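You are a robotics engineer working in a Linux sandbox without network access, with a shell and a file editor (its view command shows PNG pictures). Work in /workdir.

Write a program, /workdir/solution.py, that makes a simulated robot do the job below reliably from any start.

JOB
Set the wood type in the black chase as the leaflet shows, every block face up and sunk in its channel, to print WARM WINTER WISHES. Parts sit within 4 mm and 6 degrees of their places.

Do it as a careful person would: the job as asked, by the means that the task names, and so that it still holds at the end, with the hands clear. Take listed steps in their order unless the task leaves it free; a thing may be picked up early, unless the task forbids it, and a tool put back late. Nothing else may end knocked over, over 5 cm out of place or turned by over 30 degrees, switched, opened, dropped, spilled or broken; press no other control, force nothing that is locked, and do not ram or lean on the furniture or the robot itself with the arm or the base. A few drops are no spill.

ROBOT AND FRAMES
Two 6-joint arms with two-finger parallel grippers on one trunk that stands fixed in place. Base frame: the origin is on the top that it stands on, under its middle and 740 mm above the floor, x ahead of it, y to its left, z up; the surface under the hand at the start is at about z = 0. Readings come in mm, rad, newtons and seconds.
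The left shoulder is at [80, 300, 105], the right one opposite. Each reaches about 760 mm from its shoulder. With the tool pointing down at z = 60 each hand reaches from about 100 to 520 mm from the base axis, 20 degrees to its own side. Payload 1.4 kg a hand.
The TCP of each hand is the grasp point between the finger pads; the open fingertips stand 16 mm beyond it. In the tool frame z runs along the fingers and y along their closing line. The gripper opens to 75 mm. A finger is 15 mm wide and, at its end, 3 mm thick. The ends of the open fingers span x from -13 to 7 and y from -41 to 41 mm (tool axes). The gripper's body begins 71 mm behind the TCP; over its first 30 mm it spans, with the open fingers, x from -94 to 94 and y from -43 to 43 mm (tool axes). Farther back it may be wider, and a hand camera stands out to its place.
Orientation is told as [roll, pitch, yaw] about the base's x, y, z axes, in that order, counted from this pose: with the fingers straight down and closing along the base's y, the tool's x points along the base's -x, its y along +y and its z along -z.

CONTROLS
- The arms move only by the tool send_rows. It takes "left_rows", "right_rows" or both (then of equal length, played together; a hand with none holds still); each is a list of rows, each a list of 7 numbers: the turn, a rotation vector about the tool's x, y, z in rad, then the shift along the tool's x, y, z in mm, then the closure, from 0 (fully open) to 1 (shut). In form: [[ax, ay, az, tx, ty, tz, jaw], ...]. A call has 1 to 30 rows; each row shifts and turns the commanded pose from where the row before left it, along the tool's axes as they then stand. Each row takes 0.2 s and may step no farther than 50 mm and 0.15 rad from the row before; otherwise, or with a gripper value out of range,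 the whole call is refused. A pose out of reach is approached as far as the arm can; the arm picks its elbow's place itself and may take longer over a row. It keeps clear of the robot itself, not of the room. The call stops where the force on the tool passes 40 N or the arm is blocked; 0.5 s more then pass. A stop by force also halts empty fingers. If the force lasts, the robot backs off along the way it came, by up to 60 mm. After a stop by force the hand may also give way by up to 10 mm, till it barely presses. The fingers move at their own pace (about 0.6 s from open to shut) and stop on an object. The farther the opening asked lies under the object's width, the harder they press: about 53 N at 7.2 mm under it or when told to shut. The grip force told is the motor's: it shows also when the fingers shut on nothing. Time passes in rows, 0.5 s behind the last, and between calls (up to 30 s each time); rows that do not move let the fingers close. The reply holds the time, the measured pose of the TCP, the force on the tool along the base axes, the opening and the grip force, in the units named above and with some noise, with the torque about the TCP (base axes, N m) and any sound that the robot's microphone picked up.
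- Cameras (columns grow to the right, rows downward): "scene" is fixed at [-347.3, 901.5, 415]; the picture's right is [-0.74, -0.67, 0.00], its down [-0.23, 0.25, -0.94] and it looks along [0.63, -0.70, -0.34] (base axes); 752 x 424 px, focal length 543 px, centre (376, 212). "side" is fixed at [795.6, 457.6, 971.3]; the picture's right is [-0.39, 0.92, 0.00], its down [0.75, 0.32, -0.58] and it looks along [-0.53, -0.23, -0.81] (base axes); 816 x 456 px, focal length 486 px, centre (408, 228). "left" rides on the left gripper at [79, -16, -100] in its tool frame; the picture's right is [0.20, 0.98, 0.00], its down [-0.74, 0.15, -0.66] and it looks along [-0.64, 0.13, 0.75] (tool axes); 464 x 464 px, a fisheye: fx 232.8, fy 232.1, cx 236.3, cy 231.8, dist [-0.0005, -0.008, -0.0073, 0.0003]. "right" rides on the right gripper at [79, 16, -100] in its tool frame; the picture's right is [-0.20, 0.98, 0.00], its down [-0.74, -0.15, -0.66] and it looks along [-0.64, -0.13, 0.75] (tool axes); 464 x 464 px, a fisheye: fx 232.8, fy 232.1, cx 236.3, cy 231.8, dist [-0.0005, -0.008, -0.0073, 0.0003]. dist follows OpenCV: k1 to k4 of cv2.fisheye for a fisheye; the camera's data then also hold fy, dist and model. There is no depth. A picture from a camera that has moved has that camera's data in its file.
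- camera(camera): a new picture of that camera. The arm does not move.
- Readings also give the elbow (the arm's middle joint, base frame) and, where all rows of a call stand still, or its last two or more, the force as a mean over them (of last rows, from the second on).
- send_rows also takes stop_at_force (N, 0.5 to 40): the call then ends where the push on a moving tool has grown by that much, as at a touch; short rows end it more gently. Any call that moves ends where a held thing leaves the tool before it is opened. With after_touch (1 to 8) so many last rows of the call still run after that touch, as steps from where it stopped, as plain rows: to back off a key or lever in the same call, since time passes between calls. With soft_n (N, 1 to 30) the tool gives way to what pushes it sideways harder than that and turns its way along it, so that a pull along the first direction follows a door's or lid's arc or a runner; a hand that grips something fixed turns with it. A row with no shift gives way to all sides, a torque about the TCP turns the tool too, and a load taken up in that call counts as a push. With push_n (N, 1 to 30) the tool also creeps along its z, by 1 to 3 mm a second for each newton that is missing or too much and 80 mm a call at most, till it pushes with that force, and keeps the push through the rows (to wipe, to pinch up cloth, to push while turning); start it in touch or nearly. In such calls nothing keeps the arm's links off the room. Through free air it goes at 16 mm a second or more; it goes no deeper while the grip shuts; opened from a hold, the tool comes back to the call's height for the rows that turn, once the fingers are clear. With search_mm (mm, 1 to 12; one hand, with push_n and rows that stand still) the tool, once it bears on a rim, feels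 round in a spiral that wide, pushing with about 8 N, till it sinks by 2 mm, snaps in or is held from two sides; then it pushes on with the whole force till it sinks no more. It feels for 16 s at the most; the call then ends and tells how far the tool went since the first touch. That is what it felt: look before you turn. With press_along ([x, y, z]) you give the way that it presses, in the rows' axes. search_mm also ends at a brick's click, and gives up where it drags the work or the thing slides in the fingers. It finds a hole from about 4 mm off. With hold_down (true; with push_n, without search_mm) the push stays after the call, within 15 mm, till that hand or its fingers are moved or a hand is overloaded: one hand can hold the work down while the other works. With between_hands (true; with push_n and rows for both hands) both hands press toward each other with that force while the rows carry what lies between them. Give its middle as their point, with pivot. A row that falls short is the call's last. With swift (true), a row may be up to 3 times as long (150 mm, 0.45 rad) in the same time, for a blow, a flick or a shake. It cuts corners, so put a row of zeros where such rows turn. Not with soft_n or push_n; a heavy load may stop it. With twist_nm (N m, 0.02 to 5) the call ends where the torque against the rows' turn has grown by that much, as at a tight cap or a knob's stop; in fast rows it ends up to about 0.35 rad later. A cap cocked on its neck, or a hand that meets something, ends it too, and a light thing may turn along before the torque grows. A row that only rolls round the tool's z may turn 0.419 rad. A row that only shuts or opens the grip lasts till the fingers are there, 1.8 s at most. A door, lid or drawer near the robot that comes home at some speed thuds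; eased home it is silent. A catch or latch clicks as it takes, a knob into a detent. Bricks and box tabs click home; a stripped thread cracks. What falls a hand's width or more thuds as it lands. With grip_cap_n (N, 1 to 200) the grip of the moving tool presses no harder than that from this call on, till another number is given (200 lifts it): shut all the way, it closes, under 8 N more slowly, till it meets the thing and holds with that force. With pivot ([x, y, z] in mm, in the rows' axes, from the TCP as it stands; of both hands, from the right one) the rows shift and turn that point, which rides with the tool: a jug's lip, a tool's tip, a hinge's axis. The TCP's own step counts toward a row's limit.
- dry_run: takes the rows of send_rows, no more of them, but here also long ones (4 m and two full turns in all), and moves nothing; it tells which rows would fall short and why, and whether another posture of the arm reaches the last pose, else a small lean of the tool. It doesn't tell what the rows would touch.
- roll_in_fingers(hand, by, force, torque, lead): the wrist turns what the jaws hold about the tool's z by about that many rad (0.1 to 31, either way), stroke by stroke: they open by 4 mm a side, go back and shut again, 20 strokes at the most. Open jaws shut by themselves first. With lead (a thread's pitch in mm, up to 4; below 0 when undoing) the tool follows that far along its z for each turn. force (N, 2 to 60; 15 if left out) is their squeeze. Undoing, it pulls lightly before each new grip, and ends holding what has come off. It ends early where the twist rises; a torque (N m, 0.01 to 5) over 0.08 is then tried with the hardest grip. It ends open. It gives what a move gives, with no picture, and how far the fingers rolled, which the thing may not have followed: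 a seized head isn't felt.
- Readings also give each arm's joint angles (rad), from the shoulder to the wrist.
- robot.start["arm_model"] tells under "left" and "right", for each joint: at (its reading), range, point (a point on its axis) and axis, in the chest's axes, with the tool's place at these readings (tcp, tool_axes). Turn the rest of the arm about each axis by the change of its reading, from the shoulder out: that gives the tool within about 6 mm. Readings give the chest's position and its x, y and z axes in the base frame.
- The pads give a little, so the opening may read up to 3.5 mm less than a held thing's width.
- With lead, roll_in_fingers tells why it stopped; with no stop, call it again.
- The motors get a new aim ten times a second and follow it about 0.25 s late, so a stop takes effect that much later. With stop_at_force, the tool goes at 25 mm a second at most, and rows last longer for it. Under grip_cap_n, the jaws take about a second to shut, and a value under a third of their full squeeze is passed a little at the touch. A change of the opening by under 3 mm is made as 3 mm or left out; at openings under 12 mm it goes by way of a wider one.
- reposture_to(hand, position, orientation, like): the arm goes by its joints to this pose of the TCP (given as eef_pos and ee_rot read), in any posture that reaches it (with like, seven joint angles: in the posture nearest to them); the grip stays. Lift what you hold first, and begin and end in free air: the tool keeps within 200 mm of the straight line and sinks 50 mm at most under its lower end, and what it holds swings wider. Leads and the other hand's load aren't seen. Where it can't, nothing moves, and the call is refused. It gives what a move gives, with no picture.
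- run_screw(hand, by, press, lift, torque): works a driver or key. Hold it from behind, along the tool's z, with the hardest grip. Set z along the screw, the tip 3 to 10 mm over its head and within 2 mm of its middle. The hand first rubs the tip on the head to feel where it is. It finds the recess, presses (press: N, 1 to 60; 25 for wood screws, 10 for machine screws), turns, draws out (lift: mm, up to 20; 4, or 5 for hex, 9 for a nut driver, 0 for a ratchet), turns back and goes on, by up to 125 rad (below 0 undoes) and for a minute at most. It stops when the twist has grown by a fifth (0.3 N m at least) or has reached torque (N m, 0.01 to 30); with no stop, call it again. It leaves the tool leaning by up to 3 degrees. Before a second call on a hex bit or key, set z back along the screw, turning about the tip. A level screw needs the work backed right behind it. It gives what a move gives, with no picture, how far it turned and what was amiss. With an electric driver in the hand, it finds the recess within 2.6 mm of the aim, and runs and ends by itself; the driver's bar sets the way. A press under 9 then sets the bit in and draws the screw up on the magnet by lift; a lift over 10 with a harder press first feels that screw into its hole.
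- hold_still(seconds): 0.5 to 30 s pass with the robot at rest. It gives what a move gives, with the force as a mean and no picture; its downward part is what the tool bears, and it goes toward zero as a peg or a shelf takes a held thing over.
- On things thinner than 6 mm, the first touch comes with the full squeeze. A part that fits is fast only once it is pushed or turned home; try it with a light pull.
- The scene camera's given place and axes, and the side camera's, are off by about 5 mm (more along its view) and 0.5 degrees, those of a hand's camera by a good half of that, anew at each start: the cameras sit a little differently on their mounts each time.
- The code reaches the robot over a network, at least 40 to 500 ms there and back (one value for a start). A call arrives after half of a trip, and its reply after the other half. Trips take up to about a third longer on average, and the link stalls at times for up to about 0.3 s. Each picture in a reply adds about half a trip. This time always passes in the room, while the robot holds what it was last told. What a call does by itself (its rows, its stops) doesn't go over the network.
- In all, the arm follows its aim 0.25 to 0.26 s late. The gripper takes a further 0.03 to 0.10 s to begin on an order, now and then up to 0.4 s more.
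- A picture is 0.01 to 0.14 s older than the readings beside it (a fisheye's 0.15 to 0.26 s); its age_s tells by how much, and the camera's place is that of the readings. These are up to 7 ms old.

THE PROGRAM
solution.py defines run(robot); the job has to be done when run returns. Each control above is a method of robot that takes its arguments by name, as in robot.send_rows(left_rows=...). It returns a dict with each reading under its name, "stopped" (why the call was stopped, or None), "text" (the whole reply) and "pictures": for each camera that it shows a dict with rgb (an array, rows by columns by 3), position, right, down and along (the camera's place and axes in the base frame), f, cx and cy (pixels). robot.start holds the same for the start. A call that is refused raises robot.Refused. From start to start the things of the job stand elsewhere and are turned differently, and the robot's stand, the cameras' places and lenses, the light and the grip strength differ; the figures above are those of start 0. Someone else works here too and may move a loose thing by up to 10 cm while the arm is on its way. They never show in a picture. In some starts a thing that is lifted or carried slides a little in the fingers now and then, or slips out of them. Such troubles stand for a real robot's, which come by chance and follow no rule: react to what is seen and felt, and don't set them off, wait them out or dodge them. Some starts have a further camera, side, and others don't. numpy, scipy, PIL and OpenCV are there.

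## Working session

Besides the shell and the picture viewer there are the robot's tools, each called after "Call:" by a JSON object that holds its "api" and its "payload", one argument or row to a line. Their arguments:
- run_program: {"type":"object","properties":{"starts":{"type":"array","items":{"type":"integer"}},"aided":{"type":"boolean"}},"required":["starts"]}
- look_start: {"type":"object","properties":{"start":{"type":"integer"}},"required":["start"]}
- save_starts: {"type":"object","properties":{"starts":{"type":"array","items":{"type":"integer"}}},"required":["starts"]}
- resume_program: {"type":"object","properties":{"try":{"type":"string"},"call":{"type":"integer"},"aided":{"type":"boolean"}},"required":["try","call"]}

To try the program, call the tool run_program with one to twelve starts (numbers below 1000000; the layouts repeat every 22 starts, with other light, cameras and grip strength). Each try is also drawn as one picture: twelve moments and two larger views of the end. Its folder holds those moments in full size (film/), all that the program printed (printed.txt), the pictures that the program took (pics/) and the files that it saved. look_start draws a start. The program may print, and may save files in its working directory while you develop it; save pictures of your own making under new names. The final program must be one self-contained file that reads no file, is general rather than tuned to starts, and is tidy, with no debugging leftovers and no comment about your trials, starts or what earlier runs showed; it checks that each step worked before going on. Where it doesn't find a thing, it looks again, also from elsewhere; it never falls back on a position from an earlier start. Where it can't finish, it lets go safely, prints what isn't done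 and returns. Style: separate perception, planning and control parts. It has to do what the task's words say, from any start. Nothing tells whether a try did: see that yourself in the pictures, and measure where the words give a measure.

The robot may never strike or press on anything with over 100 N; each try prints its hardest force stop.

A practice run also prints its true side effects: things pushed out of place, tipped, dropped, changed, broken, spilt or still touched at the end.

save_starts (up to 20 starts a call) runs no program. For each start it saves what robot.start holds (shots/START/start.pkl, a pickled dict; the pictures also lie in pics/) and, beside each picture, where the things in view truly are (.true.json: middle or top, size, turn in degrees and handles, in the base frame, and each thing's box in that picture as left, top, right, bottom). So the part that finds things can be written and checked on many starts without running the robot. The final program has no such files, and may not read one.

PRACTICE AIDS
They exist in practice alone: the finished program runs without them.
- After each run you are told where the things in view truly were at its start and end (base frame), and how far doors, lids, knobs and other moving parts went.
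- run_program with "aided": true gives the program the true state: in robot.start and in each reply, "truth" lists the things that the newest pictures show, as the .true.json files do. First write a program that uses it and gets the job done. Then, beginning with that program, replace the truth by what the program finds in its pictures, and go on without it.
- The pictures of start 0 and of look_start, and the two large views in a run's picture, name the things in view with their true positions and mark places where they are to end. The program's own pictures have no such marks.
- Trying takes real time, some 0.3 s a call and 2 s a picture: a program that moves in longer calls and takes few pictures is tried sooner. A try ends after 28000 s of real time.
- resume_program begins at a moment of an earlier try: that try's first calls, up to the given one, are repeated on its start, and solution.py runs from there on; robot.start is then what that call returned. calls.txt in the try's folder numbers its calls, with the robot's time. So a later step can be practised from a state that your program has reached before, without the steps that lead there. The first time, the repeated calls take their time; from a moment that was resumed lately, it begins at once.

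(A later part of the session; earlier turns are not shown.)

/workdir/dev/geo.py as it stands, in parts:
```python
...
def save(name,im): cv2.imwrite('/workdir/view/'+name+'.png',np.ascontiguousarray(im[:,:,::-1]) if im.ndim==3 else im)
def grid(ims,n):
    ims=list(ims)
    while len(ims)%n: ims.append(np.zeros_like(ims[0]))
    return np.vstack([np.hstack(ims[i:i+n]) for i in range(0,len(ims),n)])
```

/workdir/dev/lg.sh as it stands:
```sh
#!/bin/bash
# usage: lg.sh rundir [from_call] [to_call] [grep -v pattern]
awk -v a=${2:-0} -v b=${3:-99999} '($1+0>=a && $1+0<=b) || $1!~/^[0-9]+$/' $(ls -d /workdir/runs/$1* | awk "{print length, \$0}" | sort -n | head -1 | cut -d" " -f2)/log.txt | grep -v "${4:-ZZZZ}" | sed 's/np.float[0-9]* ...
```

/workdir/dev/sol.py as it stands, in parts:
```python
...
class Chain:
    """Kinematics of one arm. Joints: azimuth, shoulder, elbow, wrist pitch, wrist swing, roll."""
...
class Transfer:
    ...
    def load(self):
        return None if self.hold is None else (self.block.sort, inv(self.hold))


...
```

Call:
{"api": "run_program", "payload": {
  "starts": [44,48],
  "aided": true
}}

```text
start 44: the program ran to its end; ended at 824 s after 416 calls; force stops 0; side effects: none; picture: runs/023_start44/film.png
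truly, at the start (base frame, mm): diamond border block middle [473.0, 450.0, 12.0], turned 95.0 degrees; diamond border block middle [554.0, -57.0, 12.0], turned -165.0 degrees; star block middle [79.0, 70.0, 12.0], turned 171.0 degrees; letter w block middle [216.0, -87.0, 12.0], turned 107.0 degrees; letter a block middle [159.0, -198.0, 12.0], turned 152.0 degrees; letter r block middle [353.0, 381.0, 12.0], turned -140.0 degrees; letter m block middle [155.0, 391.0, 12.0], turned 106.0 degrees; star block middle [301.0, 32.0, 12.0], turned 167.0 degrees; letter w block middle [437.0, 632.0, 12.0], turned 71.0 degrees; letter i block middle [156.0, 11.0, 12.0], turned 41.0 degrees; letter n block middle [404.0, -95.0, 12.0], turned -114.0 degrees; letter t block middle [134.0, -107.0, 12.0], turned 67.0 degrees; letter e block middle [262.0, 366.0, 12.0], turned -81.0 degrees; letter r block middle [299.0, 481.0, 12.0], turned 14.0 degrees; letter w block middle [188.0, 458.0, 12.0], turned 35.0 degrees; letter i block middle [269.0, 635.0, 12.0], turned 7.0 degrees
truly, at the end (base frame, mm): diamond border block middle [233.0, 220.0, 15.0], turned -90.0 degrees; diamond border block middle [437.0, 220.0, 15.0], turned 90.0 degrees; star block middle [79.0, 70.0, 12.0], turned 171.0 degrees; letter w block middle [216.0, -87.0, 12.0], turned 107.0 degrees; letter a block middle [159.0, -198.0, 12.0], turned 152.0 degrees; letter r block middle [353.0, 381.0, 12.0], turned -140.0 degrees; letter m block middle [155.0, 391.0, 12.0], turned 106.0 degrees; star block middle [432.0, -38.0, 12.0], turned 52.0 degrees; letter w block middle [437.0, 632.0, 12.0], turned 71.0 degrees; letter i block middle [156.0, 11.0, 12.0], turned 41.0 degrees; letter n block middle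 [364.0, -77.0, 12.0], turned -61.0 degrees; letter t block middle [134.0, -107.0, 12.0], turned 67.0 degrees; letter e block middle [262.0, 366.0, 12.0], turned -81.0 degrees; letter r block middle [299.0, 481.0, 12.0], turned 14.0 degrees; letter w block middle [188.0, 458.0, 12.0], turned 35.0 degrees; letter i block middle [269.0, 635.0, 12.0], turned 7.0 degrees
far border: sabotage; trying again
* of *WARM*: sabotage; trying again
* of *WARM*: the hand does not come to rest over the block; trying again
While clearing the hand: the left arm is too short for that
While clearing the hand: the left arm is too short for that
While clearing the hand: the left arm is too short for that
While clearing the hand: the left arm is too short for that
While clearing the hand: the left arm is too short for that
While clearing the hand: the left arm is too short for that
Not done: the hand cannot be cleared. Still open: * of *WARM*, W of *WARM*, A of *WARM*, R of *WARM*, M of *WARM*, * of *WARM*, W of WINTER, I of WINTER, N of WINTER, T of WINTER, E of WINTER, R of WINTER, W of WISHES, I of WISHES, S of WISHES, H of WISHES, E of WISHES, S of WISHES.

start 48: the program ran to its end; ended at 757 s after 369 calls; force stops 0; side effects: none; picture: runs/023_start48/film.png
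truly, at the start (base frame, mm): diamond border block middle [487.0, 363.0, 12.0], turned 2.0 degrees; diamond border block middle [370.0, -323.0, 12.0], turned -18.0 degrees; star block middle [291.0, -198.0, 12.0], turned 81.0 degrees; letter w block middle [301.0, -405.0, 12.0], turned -108.0 degrees; letter a block middle [172.0, -188.0, 12.0], turned 17.0 degrees; letter r block middle [441.0, 273.0, 12.0], turned -83.0 degrees; letter m block middle [280.0, 456.0, 12.0], turned 30.0 degrees; star block middle [441.0, -186.0, 12.0], turned -62.0 degrees; letter w block middle [374.0, 448.0, 12.0], turned -107.0 degrees; letter i block middle [539.0, -223.0, 12.0], turned -130.0 degrees; letter n block middle [374.0, -224.0, 12.0], turned 61.0 degrees; letter t block middle [159.0, -280.0, 12.0], turned -29.0 degrees; letter e block middle [440.0, 213.0, 12.0], turned -157.0 degrees; letter r block middle [574.0, 300.0, 12.0], turned -14.0 degrees; letter w block middle [331.0, 263.0, 12.0], turned -136.0 degrees; letter i block middle [281.0, 199.0, 12.0], turned -28.0 degrees
truly, at the end (base frame, mm): diamond border block middle [437.0, 19.0, 15.0], turned -90.0 degrees; diamond border block middle [233.0, 20.0, 15.0], turned 90.0 degrees; star block middle [390.0, -65.0, 15.0], turned -90.0 degrees; letter w block middle [390.0, -32.0, 15.0], turned -90.0 degrees; letter a block middle [390.0, 6.0, 15.0], turned -91.0 degrees; letter r block middle [441.0, 273.0, 12.0], turned -83.0 degrees; letter m block middle [280.0, 456.0, 12.0], turned 30.0 degrees; star block middle [441.0, -186.0, 12.0], turned -62.0 degrees; letter w block middle [374.0, 448.0, 12.0], turned -107.0 degrees; letter i block middle [539.0, -223.0, 12.0], turned -130.0 degrees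; letter n block middle [374.0, -224.0, 12.0], turned 61.0 degrees; letter t block middle [159.0, -280.0, 12.0], turned -29.0 degrees; letter e block middle [440.0, 213.0, 12.0], turned -157.0 degrees; letter r block middle [574.0, 300.0, 12.0], turned -14.0 degrees; letter w block middle [331.0, 263.0, 12.0], turned -136.0 degrees; letter i block middle [281.0, 199.0, 12.0], turned -28.0 degrees
far border: sabotage; trying again
* of *WARM*: sabotage; trying again
W of *WARM*: sabotage; trying again
A of *WARM*: sabotage; trying again
Not done: enough. Still open: R of *WARM*, M of *WARM*, * of *WARM*, W of WINTER, I of WINTER, N of WINTER, T of WINTER, E of WINTER, R of WINTER, W of WISHES, I of WISHES, S of WISHES, H of WISHES, E of WISHES, S of WISHES.
```

```bash
cd /workdir/dev; W=170 ./lg.sh 023_start44 0 9999 "   mv\|sight\|open\|calib\|  chase\|^.\{12\}block\|search_chase\|TEXT\|study" | tail -70; echo; W=150 ./lg.sh 023_start48 60 9999 "   mv\|sight\|open\|calib\|  chase\|^.\{12\}block\|search_chase\|TEXT\|study" | tail -70
```

```text
 1 0.9 anchor left [-1. 0. -0. -0. -0. -1.]
 2 1.6 anchor right [ 1. 0. -0. -0. 0. 1.]
 20 30.6 fingers ((0.0), ([ 2.44, -0.04, -1.63, 0. , 0.01, -0. ]))
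 20 30.6 leaflet (178.5 5.3 -15.7 | 0.0 0.0 0.2)
 52 99.3 fingers ((0.0), ([-0.85, -0.87, 1.19, -0. , -0. , -0.01]))
 138 266.6 SEARCH AGAIN
 138 266.6 HUNT [ 597. -331. 22.] missing E
 152 291.7 stray E 0.71 (747.5 -320.8 22.7 | -46.5 9.9 116.2)
 152 291.7 stray E 0.74 (738.8 -251.3 22.1 | 53.1 6.1 -64.1)
 152 291.7 stray E 0.68 (737.5 -223.3 20.3 | -47.7 4.4 125.4)
 152 291.7 FALLEN ('E', '(738.8 -251.3 22.1 | 53.1 6.1 -64.1)') cpu 7.3
 162 312.8 FALLEN None cpu 1.0
 170 339.9 HUNT [236. 148. 22.] missing E
 179 356.0 MISTAKEN I (365.8 -7.4 11.5 | 0.0 0.0 22.8)
 179 356.0 PLAN far border ('left', 'set', (0.0), '(454.5 469.3 11.5 | 0.0 0.0 96.7)', '->', '(425.6 235.4 15.2 | 0.0 0.0 -87.9)', 'grip', '(1.0 0.0 15.0 | 180.0 0.0 180.
 194 390.4 DROPPED = high [454. 471. 92.]
 194 390.4 SETBACK <run_path>.Setback: sabotage
 196 392.3 anchor left [ -5. 14. 18. -18. 13. -3.]
 196 392.3 LOSE = (453.8 470.8 92.0 | -48.0 -0.5 97.0)
 197 393.7 SEARCH AGAIN
 197 393.7 HUNT [455. 468. 22.] missing =
 210 414.6 stray = 1.01 (474.0 469.3 7.6 | -89.3 -0.0 -89.1)
 210 414.6 stray = 1.01 (473.9 469.0 7.5 | 89.6 -0.0 91.2)
 210 414.6 stray = 1.01 (473.9 469.5 7.8 | -88.5 -0.0 -88.8)
 210 414.6 FALLEN ('=', '(473.9 469.0 7.5 | 89.6 -0.0 91.2)') cpu 13.1
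 210 414.6 PLAN far border ('left', 'regrip', (1.3), '(473.9 469.0 7.5 | 89.6 -0.0 91.2)', '->', '(534.7 508.5 14.1 | 25.8 0.0 120.0)', 'grip', '(1.0 16.0 0.0 | -90.0 0.0
 231 472.2 LOSE = (535.7 510.0 11.5 | 0.0 0.0 120.2)
 231 472.2 SEARCH AGAIN
 231 472.2 HUNT [535. 508. 22.] missing =
 234 475.6 PLAN far border ('right', 'regrip', (8.4), '(554.5 -39.9 11.5 | 0.0 0.0 17.4)', '->', '(195.8 47.6 11.5 | 0.0 0.0 135.0)', 'grip', '(-54.4 0.0 16.6 | 180.0 28.
 254 534.8 held = True (0.0 -0.6 1.8 | 0.0 -1.4 -0.5) nominal (-0.9 -0.6 2.3 | 0.0 -1.4 -0.5)
 260 546.4 PLAN far border ('left', 'set', (0.0), '(194.8 46.7 11.5 | 0.0 0.0 134.8)', '->', '(425.6 235.4 15.2 | 0.0 0.0 -87.9)', 'grip', '(-1.0 0.0 15.0 | 180.0 0.0 0.0
 276 570.3 held = True (0.3 -0.4 -0.1 | 0.0 0.2 -0.1) nominal (0.5 -0.4 -0.6 | 0.0 0.2 -0.1)
 291 589.4 SET far border (-1.9 0.0 0.0 | 0.0 0.0 -0.0)
 291 589.4 PLAN near border ('left', 'regrip', (9.6), '(524.8 503.2 11.5 | 0.0 0.0 -60.2)', '->', '(74.6 547.4 11.5 | 0.0 0.0 -90.0)', 'grip', '(18.8 0.0 13.5 | 180.0 -28
 312 616.2 held = True (-0.8 -0.2 0.6 | 0.0 -1.6 -0.2) nominal (-0.5 -0.2 -1.9 | 0.0 -1.6 -0.2)
 318 624.6 PLAN near border ('left', 'set', (0.0), '(74.8 545.8 11.5 | 0.0 0.0 -89.8)', '->', '(222.8 228.4 15.2 | 0.0 0.0 92.4)', 'grip', '(-1.0 0.0 15.0 | 180.0 0.0 0.0
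 332 643.2 held = True (-0.3 -0.2 -0.1 | 0.0 0.1 -0.0) nominal (-2.1 -0.2 0.8 | 0.0 0.1 -0.0)
 343 658.1 SET near border (-1.5 0.0 0.0 | 0.0 0.0 180.0)
 343 658.1 PLAN * of *WARM* ('left', 'set', (0.0), '(237.2 54.0 11.5 | 0.0 0.0 40.0)', '->', '(384.2 148.0 15.2 | 0.0 0.0 -87.7)', 'grip', '(1.0 0.0 15.0 | 180.0 0.0 180.
 358 680.5 DROPPED * toss [240. 54. 61.]
 358 680.5 SETBACK <run_path>.Setback: sabotage
 360 683.1 anchor left [-1. 14. 8. -8. 2. -3.]
 360 683.1 LOSE * (240.3 53.5 61.2 | -40.8 0.4 40.0)
 361 684.6 PLAN * of *WARM* ('left', 'regrip', (3.8), '(295.6 43.7 11.5 | 0.0 0.0 -10.1)', '->', '(394.8 448.1 11.5 | 0.0 0.0 45.0)', 'grip', '(0.0 -1.0 15.0 | 180.0 0.0 
 364 692.8 LOSE * (295.6 43.7 11.5 | 0.0 0.0 -10.1)
 364 692.8 LOSE * (295.6 43.6 11.5 | 0.0 0.0 -10.2)
 364 692.8 SEARCH AGAIN
 364 692.8 HUNT [236. 48. 22.] missing *
 370 704.6 LOSE N (405.8 -83.2 11.5 | 0.0 0.0 -112.4)
 370 704.6 LOSE E (359.3 -4.3 11.5 | 0.0 0.0 23.4)
 376 715.5 stray * 0.71 (228.3 65.6 18.9 | -88.0 2.6 37.4)
 376 715.5 FALLEN ('*', '(228.3 65.6 18.9 | -88.0 2.6 37.4)') cpu 3.3
 376 715.5 PLAN * of *WARM* ('left', 'regrip', (1.2), '(228.3 65.6 18.9 | -88.0 2.6 37.4)', '->', '(436.0 -31.8 17.8 | -25.8 0.0 -120.0)', 'grip', '(-1.0 -19.0 0.0 | -90.
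 396 772.2 LOSE * (437.0 -30.6 11.5 | 0.0 0.0 -120.0)
 396 772.2 SEARCH AGAIN
 396 772.2 HUNT [436. -32. 22.] missing *
 399 775.7 PLAN * of *WARM* ('left', 'set', (2.7), '(432.3 -23.0 11.5 | 0.0 0.0 -125.7)', '->', '(384.2 148.0 15.2 | 0.0 0.0 92.3)', 'grip', '(-1.0 0.0 15.0 | 180.0 0.0 0
 402 809.0 anchor left [ 2. -17. 16. -98. 5. -6.]
 414 819.1 SETBACK <run_path>.Setback: the hand does not come to rest over the block
 416 823.6 END cpu 304 pics 77

 72 149.8 DROPPED = toss [484. 365. 58.]
 72 149.8 SETBACK <run_path>.Setback: sabotage
 74 152.5 anchor left [ -2. -2. -13. -33. 3. -1.]
 74 152.5 LOSE = (484.3 364.5 57.6 | -41.5 -0.2 1.4)
 75 154.1 SEARCH AGAIN
 75 154.1 HUNT [482. 363. 22.] missing =
 78 160.2 PLAN far border ('left', 'set', (2.1), '(484.0 360.7 11.5 | 0.0 0.0 -1.3)', '->', '(433.8 19.1 15.2 | 0.0 0.0 -90.2)', 'grip', '(-25.7 0.0 1
 94 209.9 held = True (0.4 0.4 0.6 | -0.0 0.2 -0.1) nominal (0.7 0.4 -0.7 | -0.0 0.2 -0.1)
 103 223.9 SET far border (0.0 0.0 0.0 | 0.0 0.0 -0.0)
 103 223.9 PLAN near border ('right', 'set', (0.0), '(367.0 -324.0 11.5 | 0.0 0.0 -18.3)', '->', '(228.4 22.2 15.2 | 0.0 0.0 89.9)', 'grip', '(1.0 0.0
 119 244.8 held = True (-0.5 -0.1 -0.1 | 0.1 0.1 -0.0) nominal (1.1 -0.1 -0.1 | 0.1 0.1 -0.0)
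 128 258.4 SET near border (-1.1 0.0 0.0 | 0.0 0.0 180.0)
 128 258.4 PLAN * of *WARM* ('right', 'set', (0.1), '(286.2 -199.2 11.5 | 0.0 0.0 80.9)', '->', '(385.9 -66.5 15.2 | 0.0 0.0 90.0)', 'grip', '(1.0 0.0
 143 277.1 DROPPED * chase [366. -64. 60.]
 143 277.1 SETBACK <run_path>.Setback: sabotage
 145 279.6 anchor right [ 2. 15. 16. -16. -3. -5.]
 145 279.6 LOSE * (366.3 -63.7 60.5 | 19.0 14.4 -20.8)
 146 281.0 SEARCH AGAIN
 146 281.0 HUNT [368. -74. 22.] missing *
 158 298.8 stray * 0.58 (366.5 -51.0 26.6 | 1.4 0.0 -37.3)
 158 298.8 FALLEN ('*', '(366.5 -51.0 26.6 | 1.4 0.0 -37.3)') cpu 2.9
 158 298.8 PLAN * of *WARM* ('right', 'regrip', (0.7), '(366.5 -51.0 26.6 | 1.4 0.0 -37.3)', '->', '(325.5 -152.3 11.5 | 0.0 0.0 180.0)', 'grip', '(-1
 175 351.9 LOSE * (323.8 -152.3 11.5 | 0.0 0.0 -179.8)
 175 351.9 SEARCH AGAIN
 175 351.9 HUNT [ 326. -152. 22.] missing *
 178 355.0 PLAN * of *WARM* ('right', 'set', (0.1), '(326.9 -154.6 11.5 | 0.0 0.0 178.9)', '->', '(385.9 -66.5 15.2 | 0.0 0.0 -90.0)', 'grip', '(-1.0 
 192 399.5 held * True (-1.9 0.6 -1.0 | 0.8 -3.9 -0.3) nominal (-1.8 0.6 -1.1 | 0.8 -3.9 -0.3)
 201 412.2 SET * of *WARM* (-1.2 -0.0 0.0 | 0.0 0.0 0.0)
 201 412.2 PLAN W of *WARM* ('right', 'set', (0.3), '(297.1 -404.7 11.5 | 0.0 0.0 -107.8)', '->', '(386.1 -31.1 15.2 | 0.0 0.0 -90.0)', 'grip', '(-1.0
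 222 436.3 DROPPED W high [ 296. -409. 103.]
 222 436.3 SETBACK <run_path>.Setback: sabotage
 224 438.2 anchor right [-0. 3. -2. 6. 5. 7.]
 224 438.2 LOSE W (296.5 -409.0 102.9 | 57.8 -20.7 -137.7)
 225 439.6 SEARCH AGAIN
 225 439.6 HUNT [ 297. -412. 22.] missing W
 237 456.3 stray W 0.51 (218.5 -513.6 19.3 | -169.5 10.8 54.7)
 237 456.3 FALLEN ('W', '(218.5 -513.6 19.3 | -169.5 10.8 54.7)') cpu 2.9
 249 475.5 stray W 0.84 (219.9 -516.7 16.6 | 174.4 6.8 57.2)
 249 475.5 stray W 0.84 (219.7 -516.6 16.5 | 174.6 6.7 57.0)
 249 475.5 stray W 0.2 (350.3 -579.0 17.1 | -22.0 2.0 -178.1)
 249 475.5 FALLEN ('W', '(219.7 -516.6 16.5 | 174.6 6.7 57.0)') cpu 7.0
 249 475.5 PLAN W of *WARM* ('right', 'regrip', (0.0), '(219.7 -516.6 16.5 | 174.6 6.7 57.0)', '->', '(214.2 -509.0 20.3 | 115.8 -0.0 90.0)', 'grip', 
 266 526.2 LOSE W (216.4 -510.6 11.5 | 0.0 0.0 90.0)
 266 526.2 SEARCH AGAIN
 266 526.2 HUNT [ 214. -509. 22.] missing W
 278 544.6 stray W 0.61 (204.6 -512.0 20.6 | -84.5 -4.3 -84.4)
 278 544.6 stray W 0.61 (204.3 -511.6 20.5 | -85.9 -4.6 -83.9)
 278 544.6 stray W -0.08 (162.5 -403.1 23.0 | -1.7 -77.8 123.1)
 278 544.6 FALLEN ('W', '(204.6 -512.0 20.6 | -84.5 -4.3 -84.4)') cpu 8.2
 278 544.6 PLAN W of *WARM* ('right', 'regrip', (0.1), '(204.6 -512.0 20.6 | -84.5 -4.3 -84.4)', '->', '(214.2 -509.0 17.8 | -25.8 0.0 -90.0)', 'grip'
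 295 595.1 LOSE W (216.0 -510.1 11.5 | 0.0 0.0 -90.3)
 295 595.1 SEARCH AGAIN
 295 595.1 HUNT [ 214. -509. 22.] missing W
 298 599.7 PLAN W of *WARM* ('right', 'set', (1.2), '(208.9 -510.7 11.5 | 0.0 0.0 94.3)', '->', '(386.1 -31.1 15.2 | 0.0 0.0 -90.0)', 'grip', '(0.7 0.
 312 646.9 held W True (0.4 -0.1 -0.1 | 0.0 0.7 1.2) nominal (1.0 -0.1 -0.2 | 0.0 0.7 1.2)
 321 660.0 SET W of *WARM* (-1.2 0.0 0.0 | 0.0 0.0 0.0)
 321 660.0 PLAN A of *WARM* ('right', 'regrip', (4.2), '(168.8 -191.5 11.5 | 0.0 0.0 17.5)', '->', '(131.3 33.9 11.5 | 0.0 0.0 -15.0)', 'grip', '(1.0 
 336 679.3 DROPPED A toss [ 168. -189. 64.]
 336 679.3 SETBACK <run_path>.Setback: sabotage
 338 681.8 anchor right [ 1. 5. 14. -12. 4. 2.]
 338 681.8 LOSE A (168.2 -189.3 64.5 | -47.2 -14.6 33.2)
 339 683.4 SEARCH AGAIN
 339 683.4 HUNT [ 164. -187. 22.] missing A
 342 687.8 PLAN A of *WARM* ('left', 'set', (1.9), '(184.8 -162.8 11.5 | 0.0 0.0 29.4)', '->', '(386.2 6.6 15.2 | 0.0 0.0 -90.1)', 'grip', '(1.0 0.0 1
 358 739.0 held A True (-0.0 0.2 -1.0 | -0.0 -0.6 0.9) nominal (0.1 0.2 -1.1 | -0.0 -0.6 0.9)
 367 752.1 SET A of *WARM* (-2.0 0.0 0.0 | 0.0 0.0 0.0)
 369 756.6 END cpu 335 pics 54
```

```bash
cd /workdir/dev; W=190 ./lg.sh 023_start44 358 9999 "open\|calib\|TEXT"; grep -n "WORKPLACE\|NEXT_" ../src/*.py | head
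```

```text
 358 680.5 DROPPED * toss [240. 54. 61.]
 358 680.5 SETBACK <run_path>.Setback: sabotage
 359 682.3 mv l 5 [234. 61. 109.] err [-0.6 -0.1 0.2] [ 0 1 -3 4 -3 3] F [2.0, -0.7, -1.9] w 0.0 T
 360 683.1 anchor left [-1. 14. 8. -8. 2. -3.]
 360 683.1 LOSE * (240.3 53.5 61.2 | -40.8 0.4 40.0)
 361 684.6 PLAN * of *WARM* ('left', 'regrip', (3.8), '(295.6 43.7 11.5 | 0.0 0.0 -10.1)', '->', '(394.8 448.1 11.5 | 0.0 0.0 45.0)', 'grip', '(0.0 -1.0 15.0 | 180.0 0.0 90.0)')
 363 692.8 mv l 24 [295. 43. 57.] err [-0.6 0.2 0.9] [ 0 1 -4 7 -1 -1] F [-2.9, 3.5, -1.4] w 74.6 
 364 692.8 sight * None
 364 692.8 sight I ((0.176), (1.0), '(2.5 5.9 7.0 | 4.5 1.1 -2.0)')
 364 692.8 LOSE * (295.6 43.7 11.5 | 0.0 0.0 -10.1)
 364 692.8 LOSE * (295.6 43.6 11.5 | 0.0 0.0 -10.2)
 364 692.8 study RMRS*WAITWIWH=NSEE=EI? missing * doubt 289
 364 692.8 SEARCH AGAIN
 364 692.8 HUNT [236. 48. 22.] missing *
 366 697.7 mv l 6 [225. 7. 88.] err [0.5 1. 0.8] [-1 1 -4 7 7 3] F [2.5, -3.7, 1.3] w 74.6 
 367 697.7 study RMRS*WAITWIWH=NSEE=EI? missing * doubt 271
 369 704.6 mv l 26 [346. -23. 99.] err [-2.4 0.9 -0. ] [ 1 -3 3 6 -8 7] F [-2.5, 2.3, -0.8] w 74.6 
 370 704.6 LOSE N (405.8 -83.2 11.5 | 0.0 0.0 -112.4)
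 370 704.6 LOSE E (359.3 -4.3 11.5 | 0.0 0.0 23.4)
 370 704.6 study RMRS*WAITWIWH=SE=EN missing * doubt 315
 372 710.1 mv l 15 [270. -30. 87.] err [ 3.2 -4.2 0.7] [ 0 10 -14 -7 0 3] F [1.2, -2.1, 0.9] w 74.6 
 373 710.1 study RMRS*WAITWIWH=SE=EN missing * doubt 306
 375 715.5 mv l 18 [330. -2. 93.] err [-2. 2.3 -1. ] [-3 -3 6 7 5 5] F [2.9, -3.5, 0.5] w 74.6 
 376 715.5 study RMRS*WAITWIWH=SE=EN missing * doubt 285
 376 715.5 chase None
 376 715.5 chase None
 376 715.5 chase ((0.0), (0.23), '(-1.5 -1.7 -0.9 | -0.0 -0.1 -0.1)')
 376 715.5 chase None
 376 715.5 stray * 0.71 (228.3 65.6 18.9 | -88.0 2.6 37.4)
 376 715.5 FALLEN ('*', '(228.3 65.6 18.9 | -88.0 2.6 37.4)') cpu 3.3
 376 715.5 PLAN * of *WARM* ('left', 'regrip', (1.2), '(228.3 65.6 18.9 | -88.0 2.6 37.4)', '->', '(436.0 -31.8 17.8 | -25.8 0.0 -120.0)', 'grip', '(-1.0 -19.0 0.0 | -90.0 0.0 0.0)')
 378 748.0 mv l 7 [231. 67. 71.] err [1. 1.6 1. ] [ 4 -4 1 3 3 5] F [1.0, -3.5, 0.7] w 74.6 
 381 750.6 mv l 3 [230. 67. 58.] err [0.7 2.4 0.5] [ 4 -6 5 3 2 4] F [0.5, 0.5, 1.7] w 40.7 
 382 752.2 mv l 4 [229. 67. 39.] err [0.3 1.7 1.2] [ 2 -3 0 8 3 4] F [-0.1, 0.8, 1.1] w 40.7 T
 384 753.9 mv l 1 [229. 66. 37.] err [0.4 2.1 0. ] [ 2 -1 2 5 3 5] F [0.5, 0.1, 2.0] w 40.7 T
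 387 756.9 mv l 6 [227. 67. 74.] err [-1.6 0.1 -1.2] [-4 2 2 0 -1 -9] F [0.7, 0.4, -2.9] w 22.4 
 390 765.1 mv l 32 [421. -22. 68.] err [-1.1 1.8 -1.2] [ 2 -5 5 4 -2 8] F [-0.8, 0.1, 1.8] w 22.4 
 392 767.2 mv l 6 [421. -25. 30.] err [-0.8 -0.4 -0.7] [-2 1 1 0 1 -2] F [1.0, 0.0, 3.5] w 22.4 
 393 768.3 mv l 2 [423. -23. 26.] err [0.9 1.2 2.7] [ 4 -6 4 -8 -2 6] F [-1.3, 0.5, 3.3] w 22.4 T
 395 771.1 mv l 5 [408. -12. 70.] err [0.4 1.7 0.6] [ 6 -8 -3 18 -6 0] F [-0.1, -0.5, -4.3] w 35.4 T
 396 772.2 LOSE * (437.0 -30.6 11.5 | 0.0 0.0 -120.0)
 396 772.2 SEARCH AGAIN
 396 772.2 HUNT [436. -32. 22.] missing *
 398 775.7 mv l 10 [448. 13. 100.] err [-0.6 1.2 0.4] [ 2 -1 -1 6 -1 2] F [-8.1, 5.3, -2.8] w 75.0 
 399 775.7 study RMRS*WAITWIWH=SE=EN* missing doubt 296
 399 775.7 PLAN * of *WARM* ('left', 'set', (2.7), '(432.3 -23.0 11.5 | 0.0 0.0 -125.7)', '->', '(384.2 148.0 15.2 | 0.0 0.0 92.3)', 'grip', '(-1.0 0.0 15.0 | 180.0 0.0 0.0)')
 401 808.2 mv l 7 [441. -29. 54.] err [ 8. -7. -1.9] [ 0 -19 45 -77 -4 4] F [-10.0, 7.1, -5.1] w 75.0 
 402 809.0 anchor left [ 2. -17. 16. -98. 5. -6.]
 403 809.0 sight * ((0.087), (1.0), '(4.4 0.9 2.6 | 0.8 0.6 -1.2)')
 406 812.2 mv l 4 [433. -27. 35.] err [ 2.3 -0.9 -12.7] [ 2 14 26 -34 -3 1] F [0.7, 0.4, -1.4] w 52.0 
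 408 813.9 mv l 1 [442. -36. 54.] err [12.2 -9.6 1.3] [ 0 7 -16 -54 -2 4] F [3.9, -3.3, -2.3] w 52.0 T
 410 815.7 mv l 1 [441. -32. 52.] err [ 14.9 -10.1 1.8] [ 2 -3 -1 -73 -1 -3] F [-3.9, 1.9, -4.2] w 52.0 T
 412 817.4 mv l 1 [431. -28. 37.] err [ 8.8 -7.9 -11.4] [ -1 9 29 -75 -4 4] F [2.6, -2.5, -0.3] w 52.0 T
 414 819.1 mv l 1 [444. -38. 62.] err [ 22.3 -18.5 9.1] [ -1 -10 -14 -109 -3 1] F [-6.6, 4.4, -4.4] w 52.0 T
 414 819.1 SETBACK <run_path>.Setback: the hand does not come to rest over the block
 416 823.6 mv l 17 [188. 360. 89.] err [-1.9 -0.4 0.9] [-1 -3 0 8 1 -1] F [2.8, -0.1, 1.5] w 52.0 
 416 823.6 END cpu 304 pics 77
../src/b_glyphs_tail.py:8:WORKPLACE = ((-345.0, 345.0), (-570.0, 520.0))
../src/b_glyphs_tail.py:9:NEXT_LEAFLET = (52.0, 698.0)
../src/b_glyphs_tail.py:10:NEXT_THINGS = (((110, 275), (458, 570), 32), ((120, 265), (472, 556), 115), ((90, 220), (620, 830), 50))  # x, y, height
../src/h_bench.py:98:        steps = [np.arange(low, high, self.CELL) for low, high in WORKPLACE]
../src/h_bench.py:109:        self.furniture = (leaflet_boxes(*own) + leaflet_boxes(floor @ shift(*NEXT_LEAFLET) @ turn(Z, np.pi), 12)
../src/h_bench.py:110:                          + [box_between(floor, x, y, (0, height)) for x, y, height in NEXT_THINGS]
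../src/h_bench.py:182:        return (box_distance(points, *box_between(self.chase.pose, *WORKPLACE, (-50, 50))) < 0) & (points[..., X] > 0)
```

View /workdir/runs/023_start44/film.png

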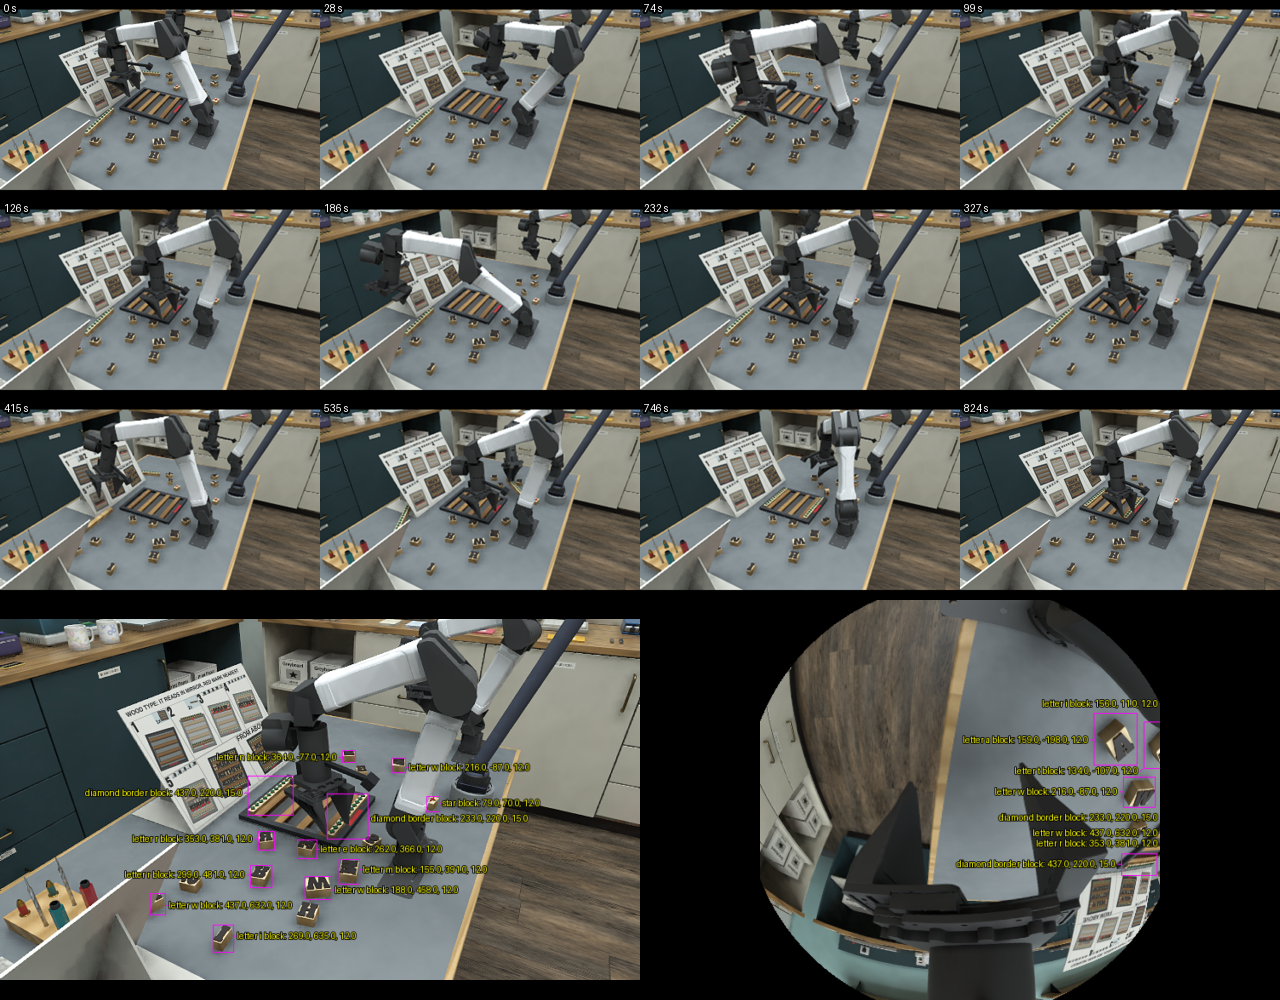

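```bash
cd /workdir/dev; cat tr.py; cat > a1.py <<'EOF'
import tr,pickle,geo
from sol import *
np.set_printoptions(linewidth=200,suppress=True,precision=3)
D,M,V=tr.load('023_start44')
for d in D:
    if d[0]=='move' and 397<d[1]<416: print(d[1],d[2],d[3],d[4],d[5])
print(Chain.LOW,Chain.HIGH)
h=[d for d in D if d[0]=='hunt'][0]
print(h[1:4])
vs=[d for d in D if d[0]=='view' and d[1] in h[1]]
geo.save('a',geo.grid([np.array(v[3]['rgb']) for v in vs],2))
EOF
python3 a1.py; grep -n "def grid" -A8 geo.py; cat ../src/g_stray.py
```

```text
import geo,pickle,glob,time
from sol import *
np.set_printoptions(linewidth=200,suppress=True,precision=2)
def load(run):
    "views by call"
    d=sorted(glob.glob(f'/workdir/runs/{run}*'),key=len)[0]; D=pickle.load(open(d+'/trace.pkl','rb'))
    V={}; models={}
    for e in D:
        if e[0]=='view':
            _,call,side,pic,op,err=e[:6]
            if side not in models:
                st=geo.start(12); m=ArmModel(side,st['pictures'][side],read_pose(st,side)); m.lens=Lens(pic); models[side]=m
            V[call]=e
    last={e[2]:e[5] for e in V.values()}
    for s,m in models.items(): m.set_errors(last[s]); m.fingers=True
    return D,models,{c:models[e[2]].view(e[3],e[4]) for c,e in V.items()}
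def show(v): return (np.clip(v.image,0,1)*255).astype(np.uint8).copy()
398 left [-0.6    0.49   1.347  0.904  0.    -1.8  ] [-0.598  0.489  1.346  0.91  -0.001 -1.798] [-0.595  0.502  1.336  0.917 -0.009 -1.807]
401 left [-0.666  0.974  0.646  1.413 -0.024 -1.581] [-0.667  0.955  0.691  1.336 -0.027 -1.577] [-0.669  0.985  0.635  1.426 -0.032 -1.572]
406 left [-0.675  0.976  0.676  1.381 -0.024 -1.569] [-0.673  0.989  0.702  1.347 -0.026 -1.568] [-0.677  0.987  0.685  1.393 -0.02  -1.56 ]
408 left [-0.676  0.97   0.667  1.394 -0.023 -1.569] [-0.676  0.977  0.651  1.34  -0.024 -1.565] [-0.679  0.952  0.656  1.408 -0.019 -1.56 ]
410 left [-0.675  0.971  0.675  1.412 -0.023 -1.571] [-0.673  0.968  0.674  1.34  -0.024 -1.574] [-0.67   0.953  0.682  1.426 -0.019 -1.577]
412 left [-0.676  0.973  0.677  1.428 -0.023 -1.569] [-0.677  0.982  0.705  1.353 -0.027 -1.565] [-0.679  0.985  0.684  1.442 -0.019 -1.559]
414 left [-0.675  0.971  0.665  1.44  -0.021 -1.57 ] [-0.677  0.961  0.651  1.331 -0.025 -1.569] [-0.679  0.953  0.654  1.453 -0.018 -1.577]
[-2.58  -1.536  0.035 -1.536 -1.536 -2.059] [2.58  2.059 3.054 1.536 1.536 2.059]
([143, 146, 149, 152], array([ 596.74 , -331.384,   22.   ]), ('E', array([[   0.435,    0.578,   -0.691,  738.815],
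       [  -0.894,    0.186,   -0.407, -251.295],
       [  -0.107,    0.795,    0.598,   22.114],
       [   0.   ,    0.   ,    0.   ,    1.   ]])))
49:def grid(ims,n):
50-    ims=list(ims)
51-    while len(ims)%n: ims.append(np.zeros_like(ims[0]))
52-    return np.vstack([np.hstack(ims[i:i+n]) for i in range(0,len(ims),n)])

# ---- Fallen blocks: find what the known things do not explain, and fit a box to that in several pictures ----

TABLE, STEEL, IRON, MARK, RAIL, RAIL_SIDE, WOOD_TOP, WOOD_SIDE, PALE, INK, ANYTHING = range(11)

# How these look beside the table: log brightness, yellowness and redness, each from and to.
LOOKS = np.float32([
    [(-0.35, 0.15), (-0.05, 0.1), (-0.05, 0.05)], [(-1.3, 0.55), (-0.05, 0.12), (-0.05, 0.05)],
    [(-2.0, -0.25), (-0.05, 0.12), (-0.05, 0.05)], [(-0.7, 0.2), (0.5, 1.3), (0.2, 0.7)],
    [(-0.3, 0.12), (0.52, 0.75), (-0.1, 0.0)], [(-2.0, -0.7), (0.3, 0.9), (-0.1, 0.05)],
    [(0.15, 0.7), (0.42, 0.7), (-0.1, 0.0)], [(-1.0, -0.15), (0.48, 0.8), (-0.12, 0.0)],
    [(0.05, 0.6), (0.22, 0.42), (-0.1, 0.0)], [(-2.2, -0.25), (-0.3, 0.25), (-0.5, 0.05)],
    [(-9, 9), (-9, 9), (-9, 9)]])
LOOK_AXES = np.float32([[1 / 3, 1, 0.5], [1 / 3, 0, -1], [1 / 3, -1, 0.5]])
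LOOK_SPREAD = np.float32([0.25, 0.22, 0.15])
PLAIN_LIGHT = {TABLE: 0.0, RAIL: -0.03, PALE: 0.33}

QUARTER_TURNS = np.array([to_pose(np.r_[0, 0, 0, vector]) for vector in Rotation.create_group("O").as_rotvec()]).round()


def box_between(frame, *spans):
    low, high = np.transpose(spans)
    return frame @ shift(*(low + high) / 2), (high - low) / 2


def chase_solids(chase):
    """The parts of the chase: look, pose and half sizes."""
    (length, breadth), (inner, end), depth = CHASE_OUTSIDE, CHASE_INSIDE, (-CHASE_TOP, 0)
    parts = [(MARK, RED_MARK[:2], (-RED_MARK[2], RED_MARK[2]), (-1, 0.2)),
             (STEEL, (-inner, inner), (-end, end), (-CHASE_TOP, -CHANNEL_DEPTH))]
    for sign in (1, -1):
        parts += [(IRON, sorted((sign * inner, sign * length)), (-breadth, breadth), depth)]
        parts += [(RAIL, sorted((sign * low, sign * high)), (-end, end), depth) for low, high in RAILS]
        parts += [(IRON, (-inner, inner), sorted((sign * end, sign * breadth)), depth)]
        parts += [(IRON, (x - RAILS[0][0], x + RAILS[0][0]), sorted((sign * half, sign * end)), depth)
                  for step in STEPS for x, half, _ in step if half < end]
    return [(look, *box_between(chase, *spans)) for look, *spans in parts]


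def cast_rays(view, solids):
    """Per pixel, the distance and the look of what it should show. The look of a solid may be a block's sort."""
    eye, rays = view.pose[:3, 3], view.lens.rays @ view.pose[:3, :3].T
    distance = eye[Z] / np.maximum(-rays[..., Z], 0.01)
    looks = np.where(distance < 600, TABLE, ANYTHING)
    for look, pose, half in solids:
        toward = pose[:3, 3] - eye
        hit = rays @ toward > (np.sqrt(toward @ toward - half @ half) if norm(toward) > norm(half) else -np.inf)
        origin, directions = -toward @ pose[:3, :3], rays[hit] @ pose[:3, :3]
        enter, leave = box_crossing(origin, directions, -half, half)
        nearest = (0 < enter) & (enter < np.minimum(leave, distance[hit]))
        points = (origin + directions * enter[:, None])[nearest]
        hit[hit], top = nearest, points[:, Z] > half[Z] - 0.01
        distance[hit] = enter[nearest]
        if isinstance(look, Sort):
            looks[hit] = np.where(top, np.where(look.inked(points), INK, PALE), WOOD_SIDE)
        else:
            looks[hit] = np.where(top | (look != RAIL), look, RAIL_SIDE)
    return distance, looks


def look_costs(colours, looks):
    """Per look, from 0 to 1, how unlike it the colours are."""
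    return np.array([(((colours - np.clip(colours, *limits.T)) / LOOK_SPREAD) ** 2).sum(-1) for limits in looks]).clip(0, 1)


class Evidence:
    """How much better than the known things a stray block explains the pixels of a picture.

    The gains are for plain wood that faces up, aslant and sideways, then likewise for a shoulder and for ink.
    """

    def __init__(self, view, solids):
        self.view = view
        distance, looks = cast_rays(view, solids)
        self.distance = cv2.dilate(np.float32(distance), np.ones((3, 3)))
        colours = np.log(blur(view.image, 0.5) + 0.03) @ LOOK_AXES
        table = (looks == TABLE) & (view.clear > 0)
        colours -= np.median(colours[table if table.sum() > 500 else view.clear > 0], axis=0)
        light, weight = 0, 0
        for look, plain in PLAIN_LIGHT.items():
            fits = (looks == look) & (np.abs(colours[..., 1] - LOOKS[look, 1].mean()) < 0.15)
            fits = cv2.erode(fits * view.clear, np.ones((3, 3)))
            light, weight = light + fits * np.clip(colours[..., 0] - plain, -0.6, 0.3), weight + fits
        colours[..., 0] -= blur(light, 18) / (blur(weight, 18) + 0.02)
        costs, shaded = (look_costs(colours, LOOKS - np.float32([(darker, 0), (0, 0), (0, 0)])) for darker in (0, 0.5))
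        costs[INK] = np.minimum(costs[INK], costs[MARK])
        away = np.array([cv2.distanceTransform(np.uint8(looks != look), cv2.DIST_L2, 3) for look in range(len(LOOKS))])
        surprise = (np.minimum(costs, shaded + 0.35) + 0.4 * np.maximum(away - 1, 0)).min(0).clip(0, 1)
        up, side, ink = np.minimum(costs[WOOD_TOP], costs[PALE] + 0.3), costs[WOOD_SIDE], costs[INK]
        plain = np.array([up, np.min([up, side, costs[RAIL]], 0) + 0.12, side])
        bare = np.minimum(plain, costs[PALE])
        costs = [*plain, *np.minimum(bare, ink + 0.4), *np.minimum(ink, bare + 0.4)]
        self.gains = np.array([blur(np.float32((surprise - cost) * view.clear * (looks != ANYTHING)), 0.8) for cost in costs])

    def lookup(self, points, kinds):
        """The gains at these points, each of its kind; 0 where they are hidden."""
        pixels = self.view.pixels(points)
        shown = norm(points - self.view.pose[:3, 3], axis=-1) < sample(self.distance, pixels) + 4
        pixels[..., 1] += kinds * self.view.lens.size[1]
        return sample(self.gains.reshape(-1, self.view.lens.size[0]), pixels) * shown


def stray_seeds(evidence, points):
    """The few of these points at which all pictures show something unexplained."""
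    scores = []
    for picture in evidence:
        pixels = picture.view.pixels(points)
        odd = sample(blur(np.maximum(picture.gains.max(0), 0), 5), pixels)
        scores.append(np.where(sample(picture.view.clear, pixels) > 0.99, odd, 0.12))
    score, seeds = np.exp(np.log(np.add(scores, 0.02)).mean(0)), []
    while score.max(initial=0) > 0.2 and len(seeds) < 3:
        seeds.append(points[score.argmax()])
        score[norm((points - seeds[-1])[:, :2], axis=1) < 35] = 0
    return seeds


def stray_support(evidence, sort, poses, solids):
    """How well the pictures agree with a block at each of these poses, and how well it would lie there; 1 at best."""
    points, normals = carry(poses, sort.skin), sort.skin_normals @ np.swapaxes(poses[:, :3, :3], 1, 2)
    kinds = np.digitize(-normals[..., Z], (-0.85, -0.25)) + 3 * (sort.skin_normals[:, Z] > 0) * (1 + sort.inked(sort.skin))
    support = 0
    for picture in evidence:
        rays = picture.view.pose[:3, 3] - points
        facing = (rays * normals).sum(-1) / norm(rays, axis=-1)
        front = facing > 0
        facing[front] *= picture.lookup(points[front], kinds[front])
        support = support + (facing * front * sort.skin_shares).sum(1) * 4 / len(evidence)
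    edges = carry(poses, sort.edges)
    gap = np.min([edges[..., Z]] + [box_distance(edges, pose, half) for _, pose, half in solids], 0).min(1)
    return support - 0.03 * np.maximum(np.abs(gap) - 1, 0)


def fit_stray(evidence, sort, seed, solids):
    """The support and the pose of the block of this sort that fits best about a point: many random climbs at once."""
    random = np.random.default_rng(0)
    solids = [solid for solid in solids if box_distance(seed, *solid[1:]) < 2 * sort.half[X] + 15]
    turns = QUARTER_TURNS[np.abs(QUARTER_TURNS[:, X, X]) >= sort.is_border]
    scale = np.r_[sort.half[X] / 15 if sort.is_border else 1, 1, 1, 0.08, np.full(2, 1.2 / max(sort.half[X], 15))]
    steps = random.normal(size=(4000, 6)) * scale * (7, 7, 7, 3, 3, 0)
    steps[::2, 3:] = 0
    poses = shift(*seed) @ turn(Z, random.uniform(0, 2 * np.pi, 4000)) @ random.choice(turns, 4000) @ to_pose(steps)
    levels = [0] + [pose[2, 3] + half[Z] for look, pose, half in solids if look != ANYTHING]
    poses = shift(z=random.choice(np.unique(np.round(levels)), 4000) - carry(poses, sort.corners)[..., Z].min(1)) @ poses
    for spread, keep in zip(np.geomspace(4, 0.3, 24), [60] * 4 + [30] * 4 + [15] * 3 + [3] + [48] * 4 + [12] * 3 + [4] * 5):
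        poses = poses[np.argsort(-stray_support(evidence, sort, poses, solids))[:keep]]
        poses = (poses[:, None] @ turns).reshape(-1, 4, 4) if keep == 3 else poses
        steps = random.normal(size=(len(poses), 20, 6)) * scale * spread * (random.random((len(poses), 20, 6)) < 0.6)
        trials = poses[:, None] @ to_pose(steps * (np.arange(20) > 0)[:, None])
        support = stray_support(evidence, sort, trials.reshape(-1, 4, 4), solids).reshape(len(poses), -1)
        poses = trials[np.arange(len(poses)), support.argmax(1)]
    return support.max(), poses[support.max(1).argmax()]
```

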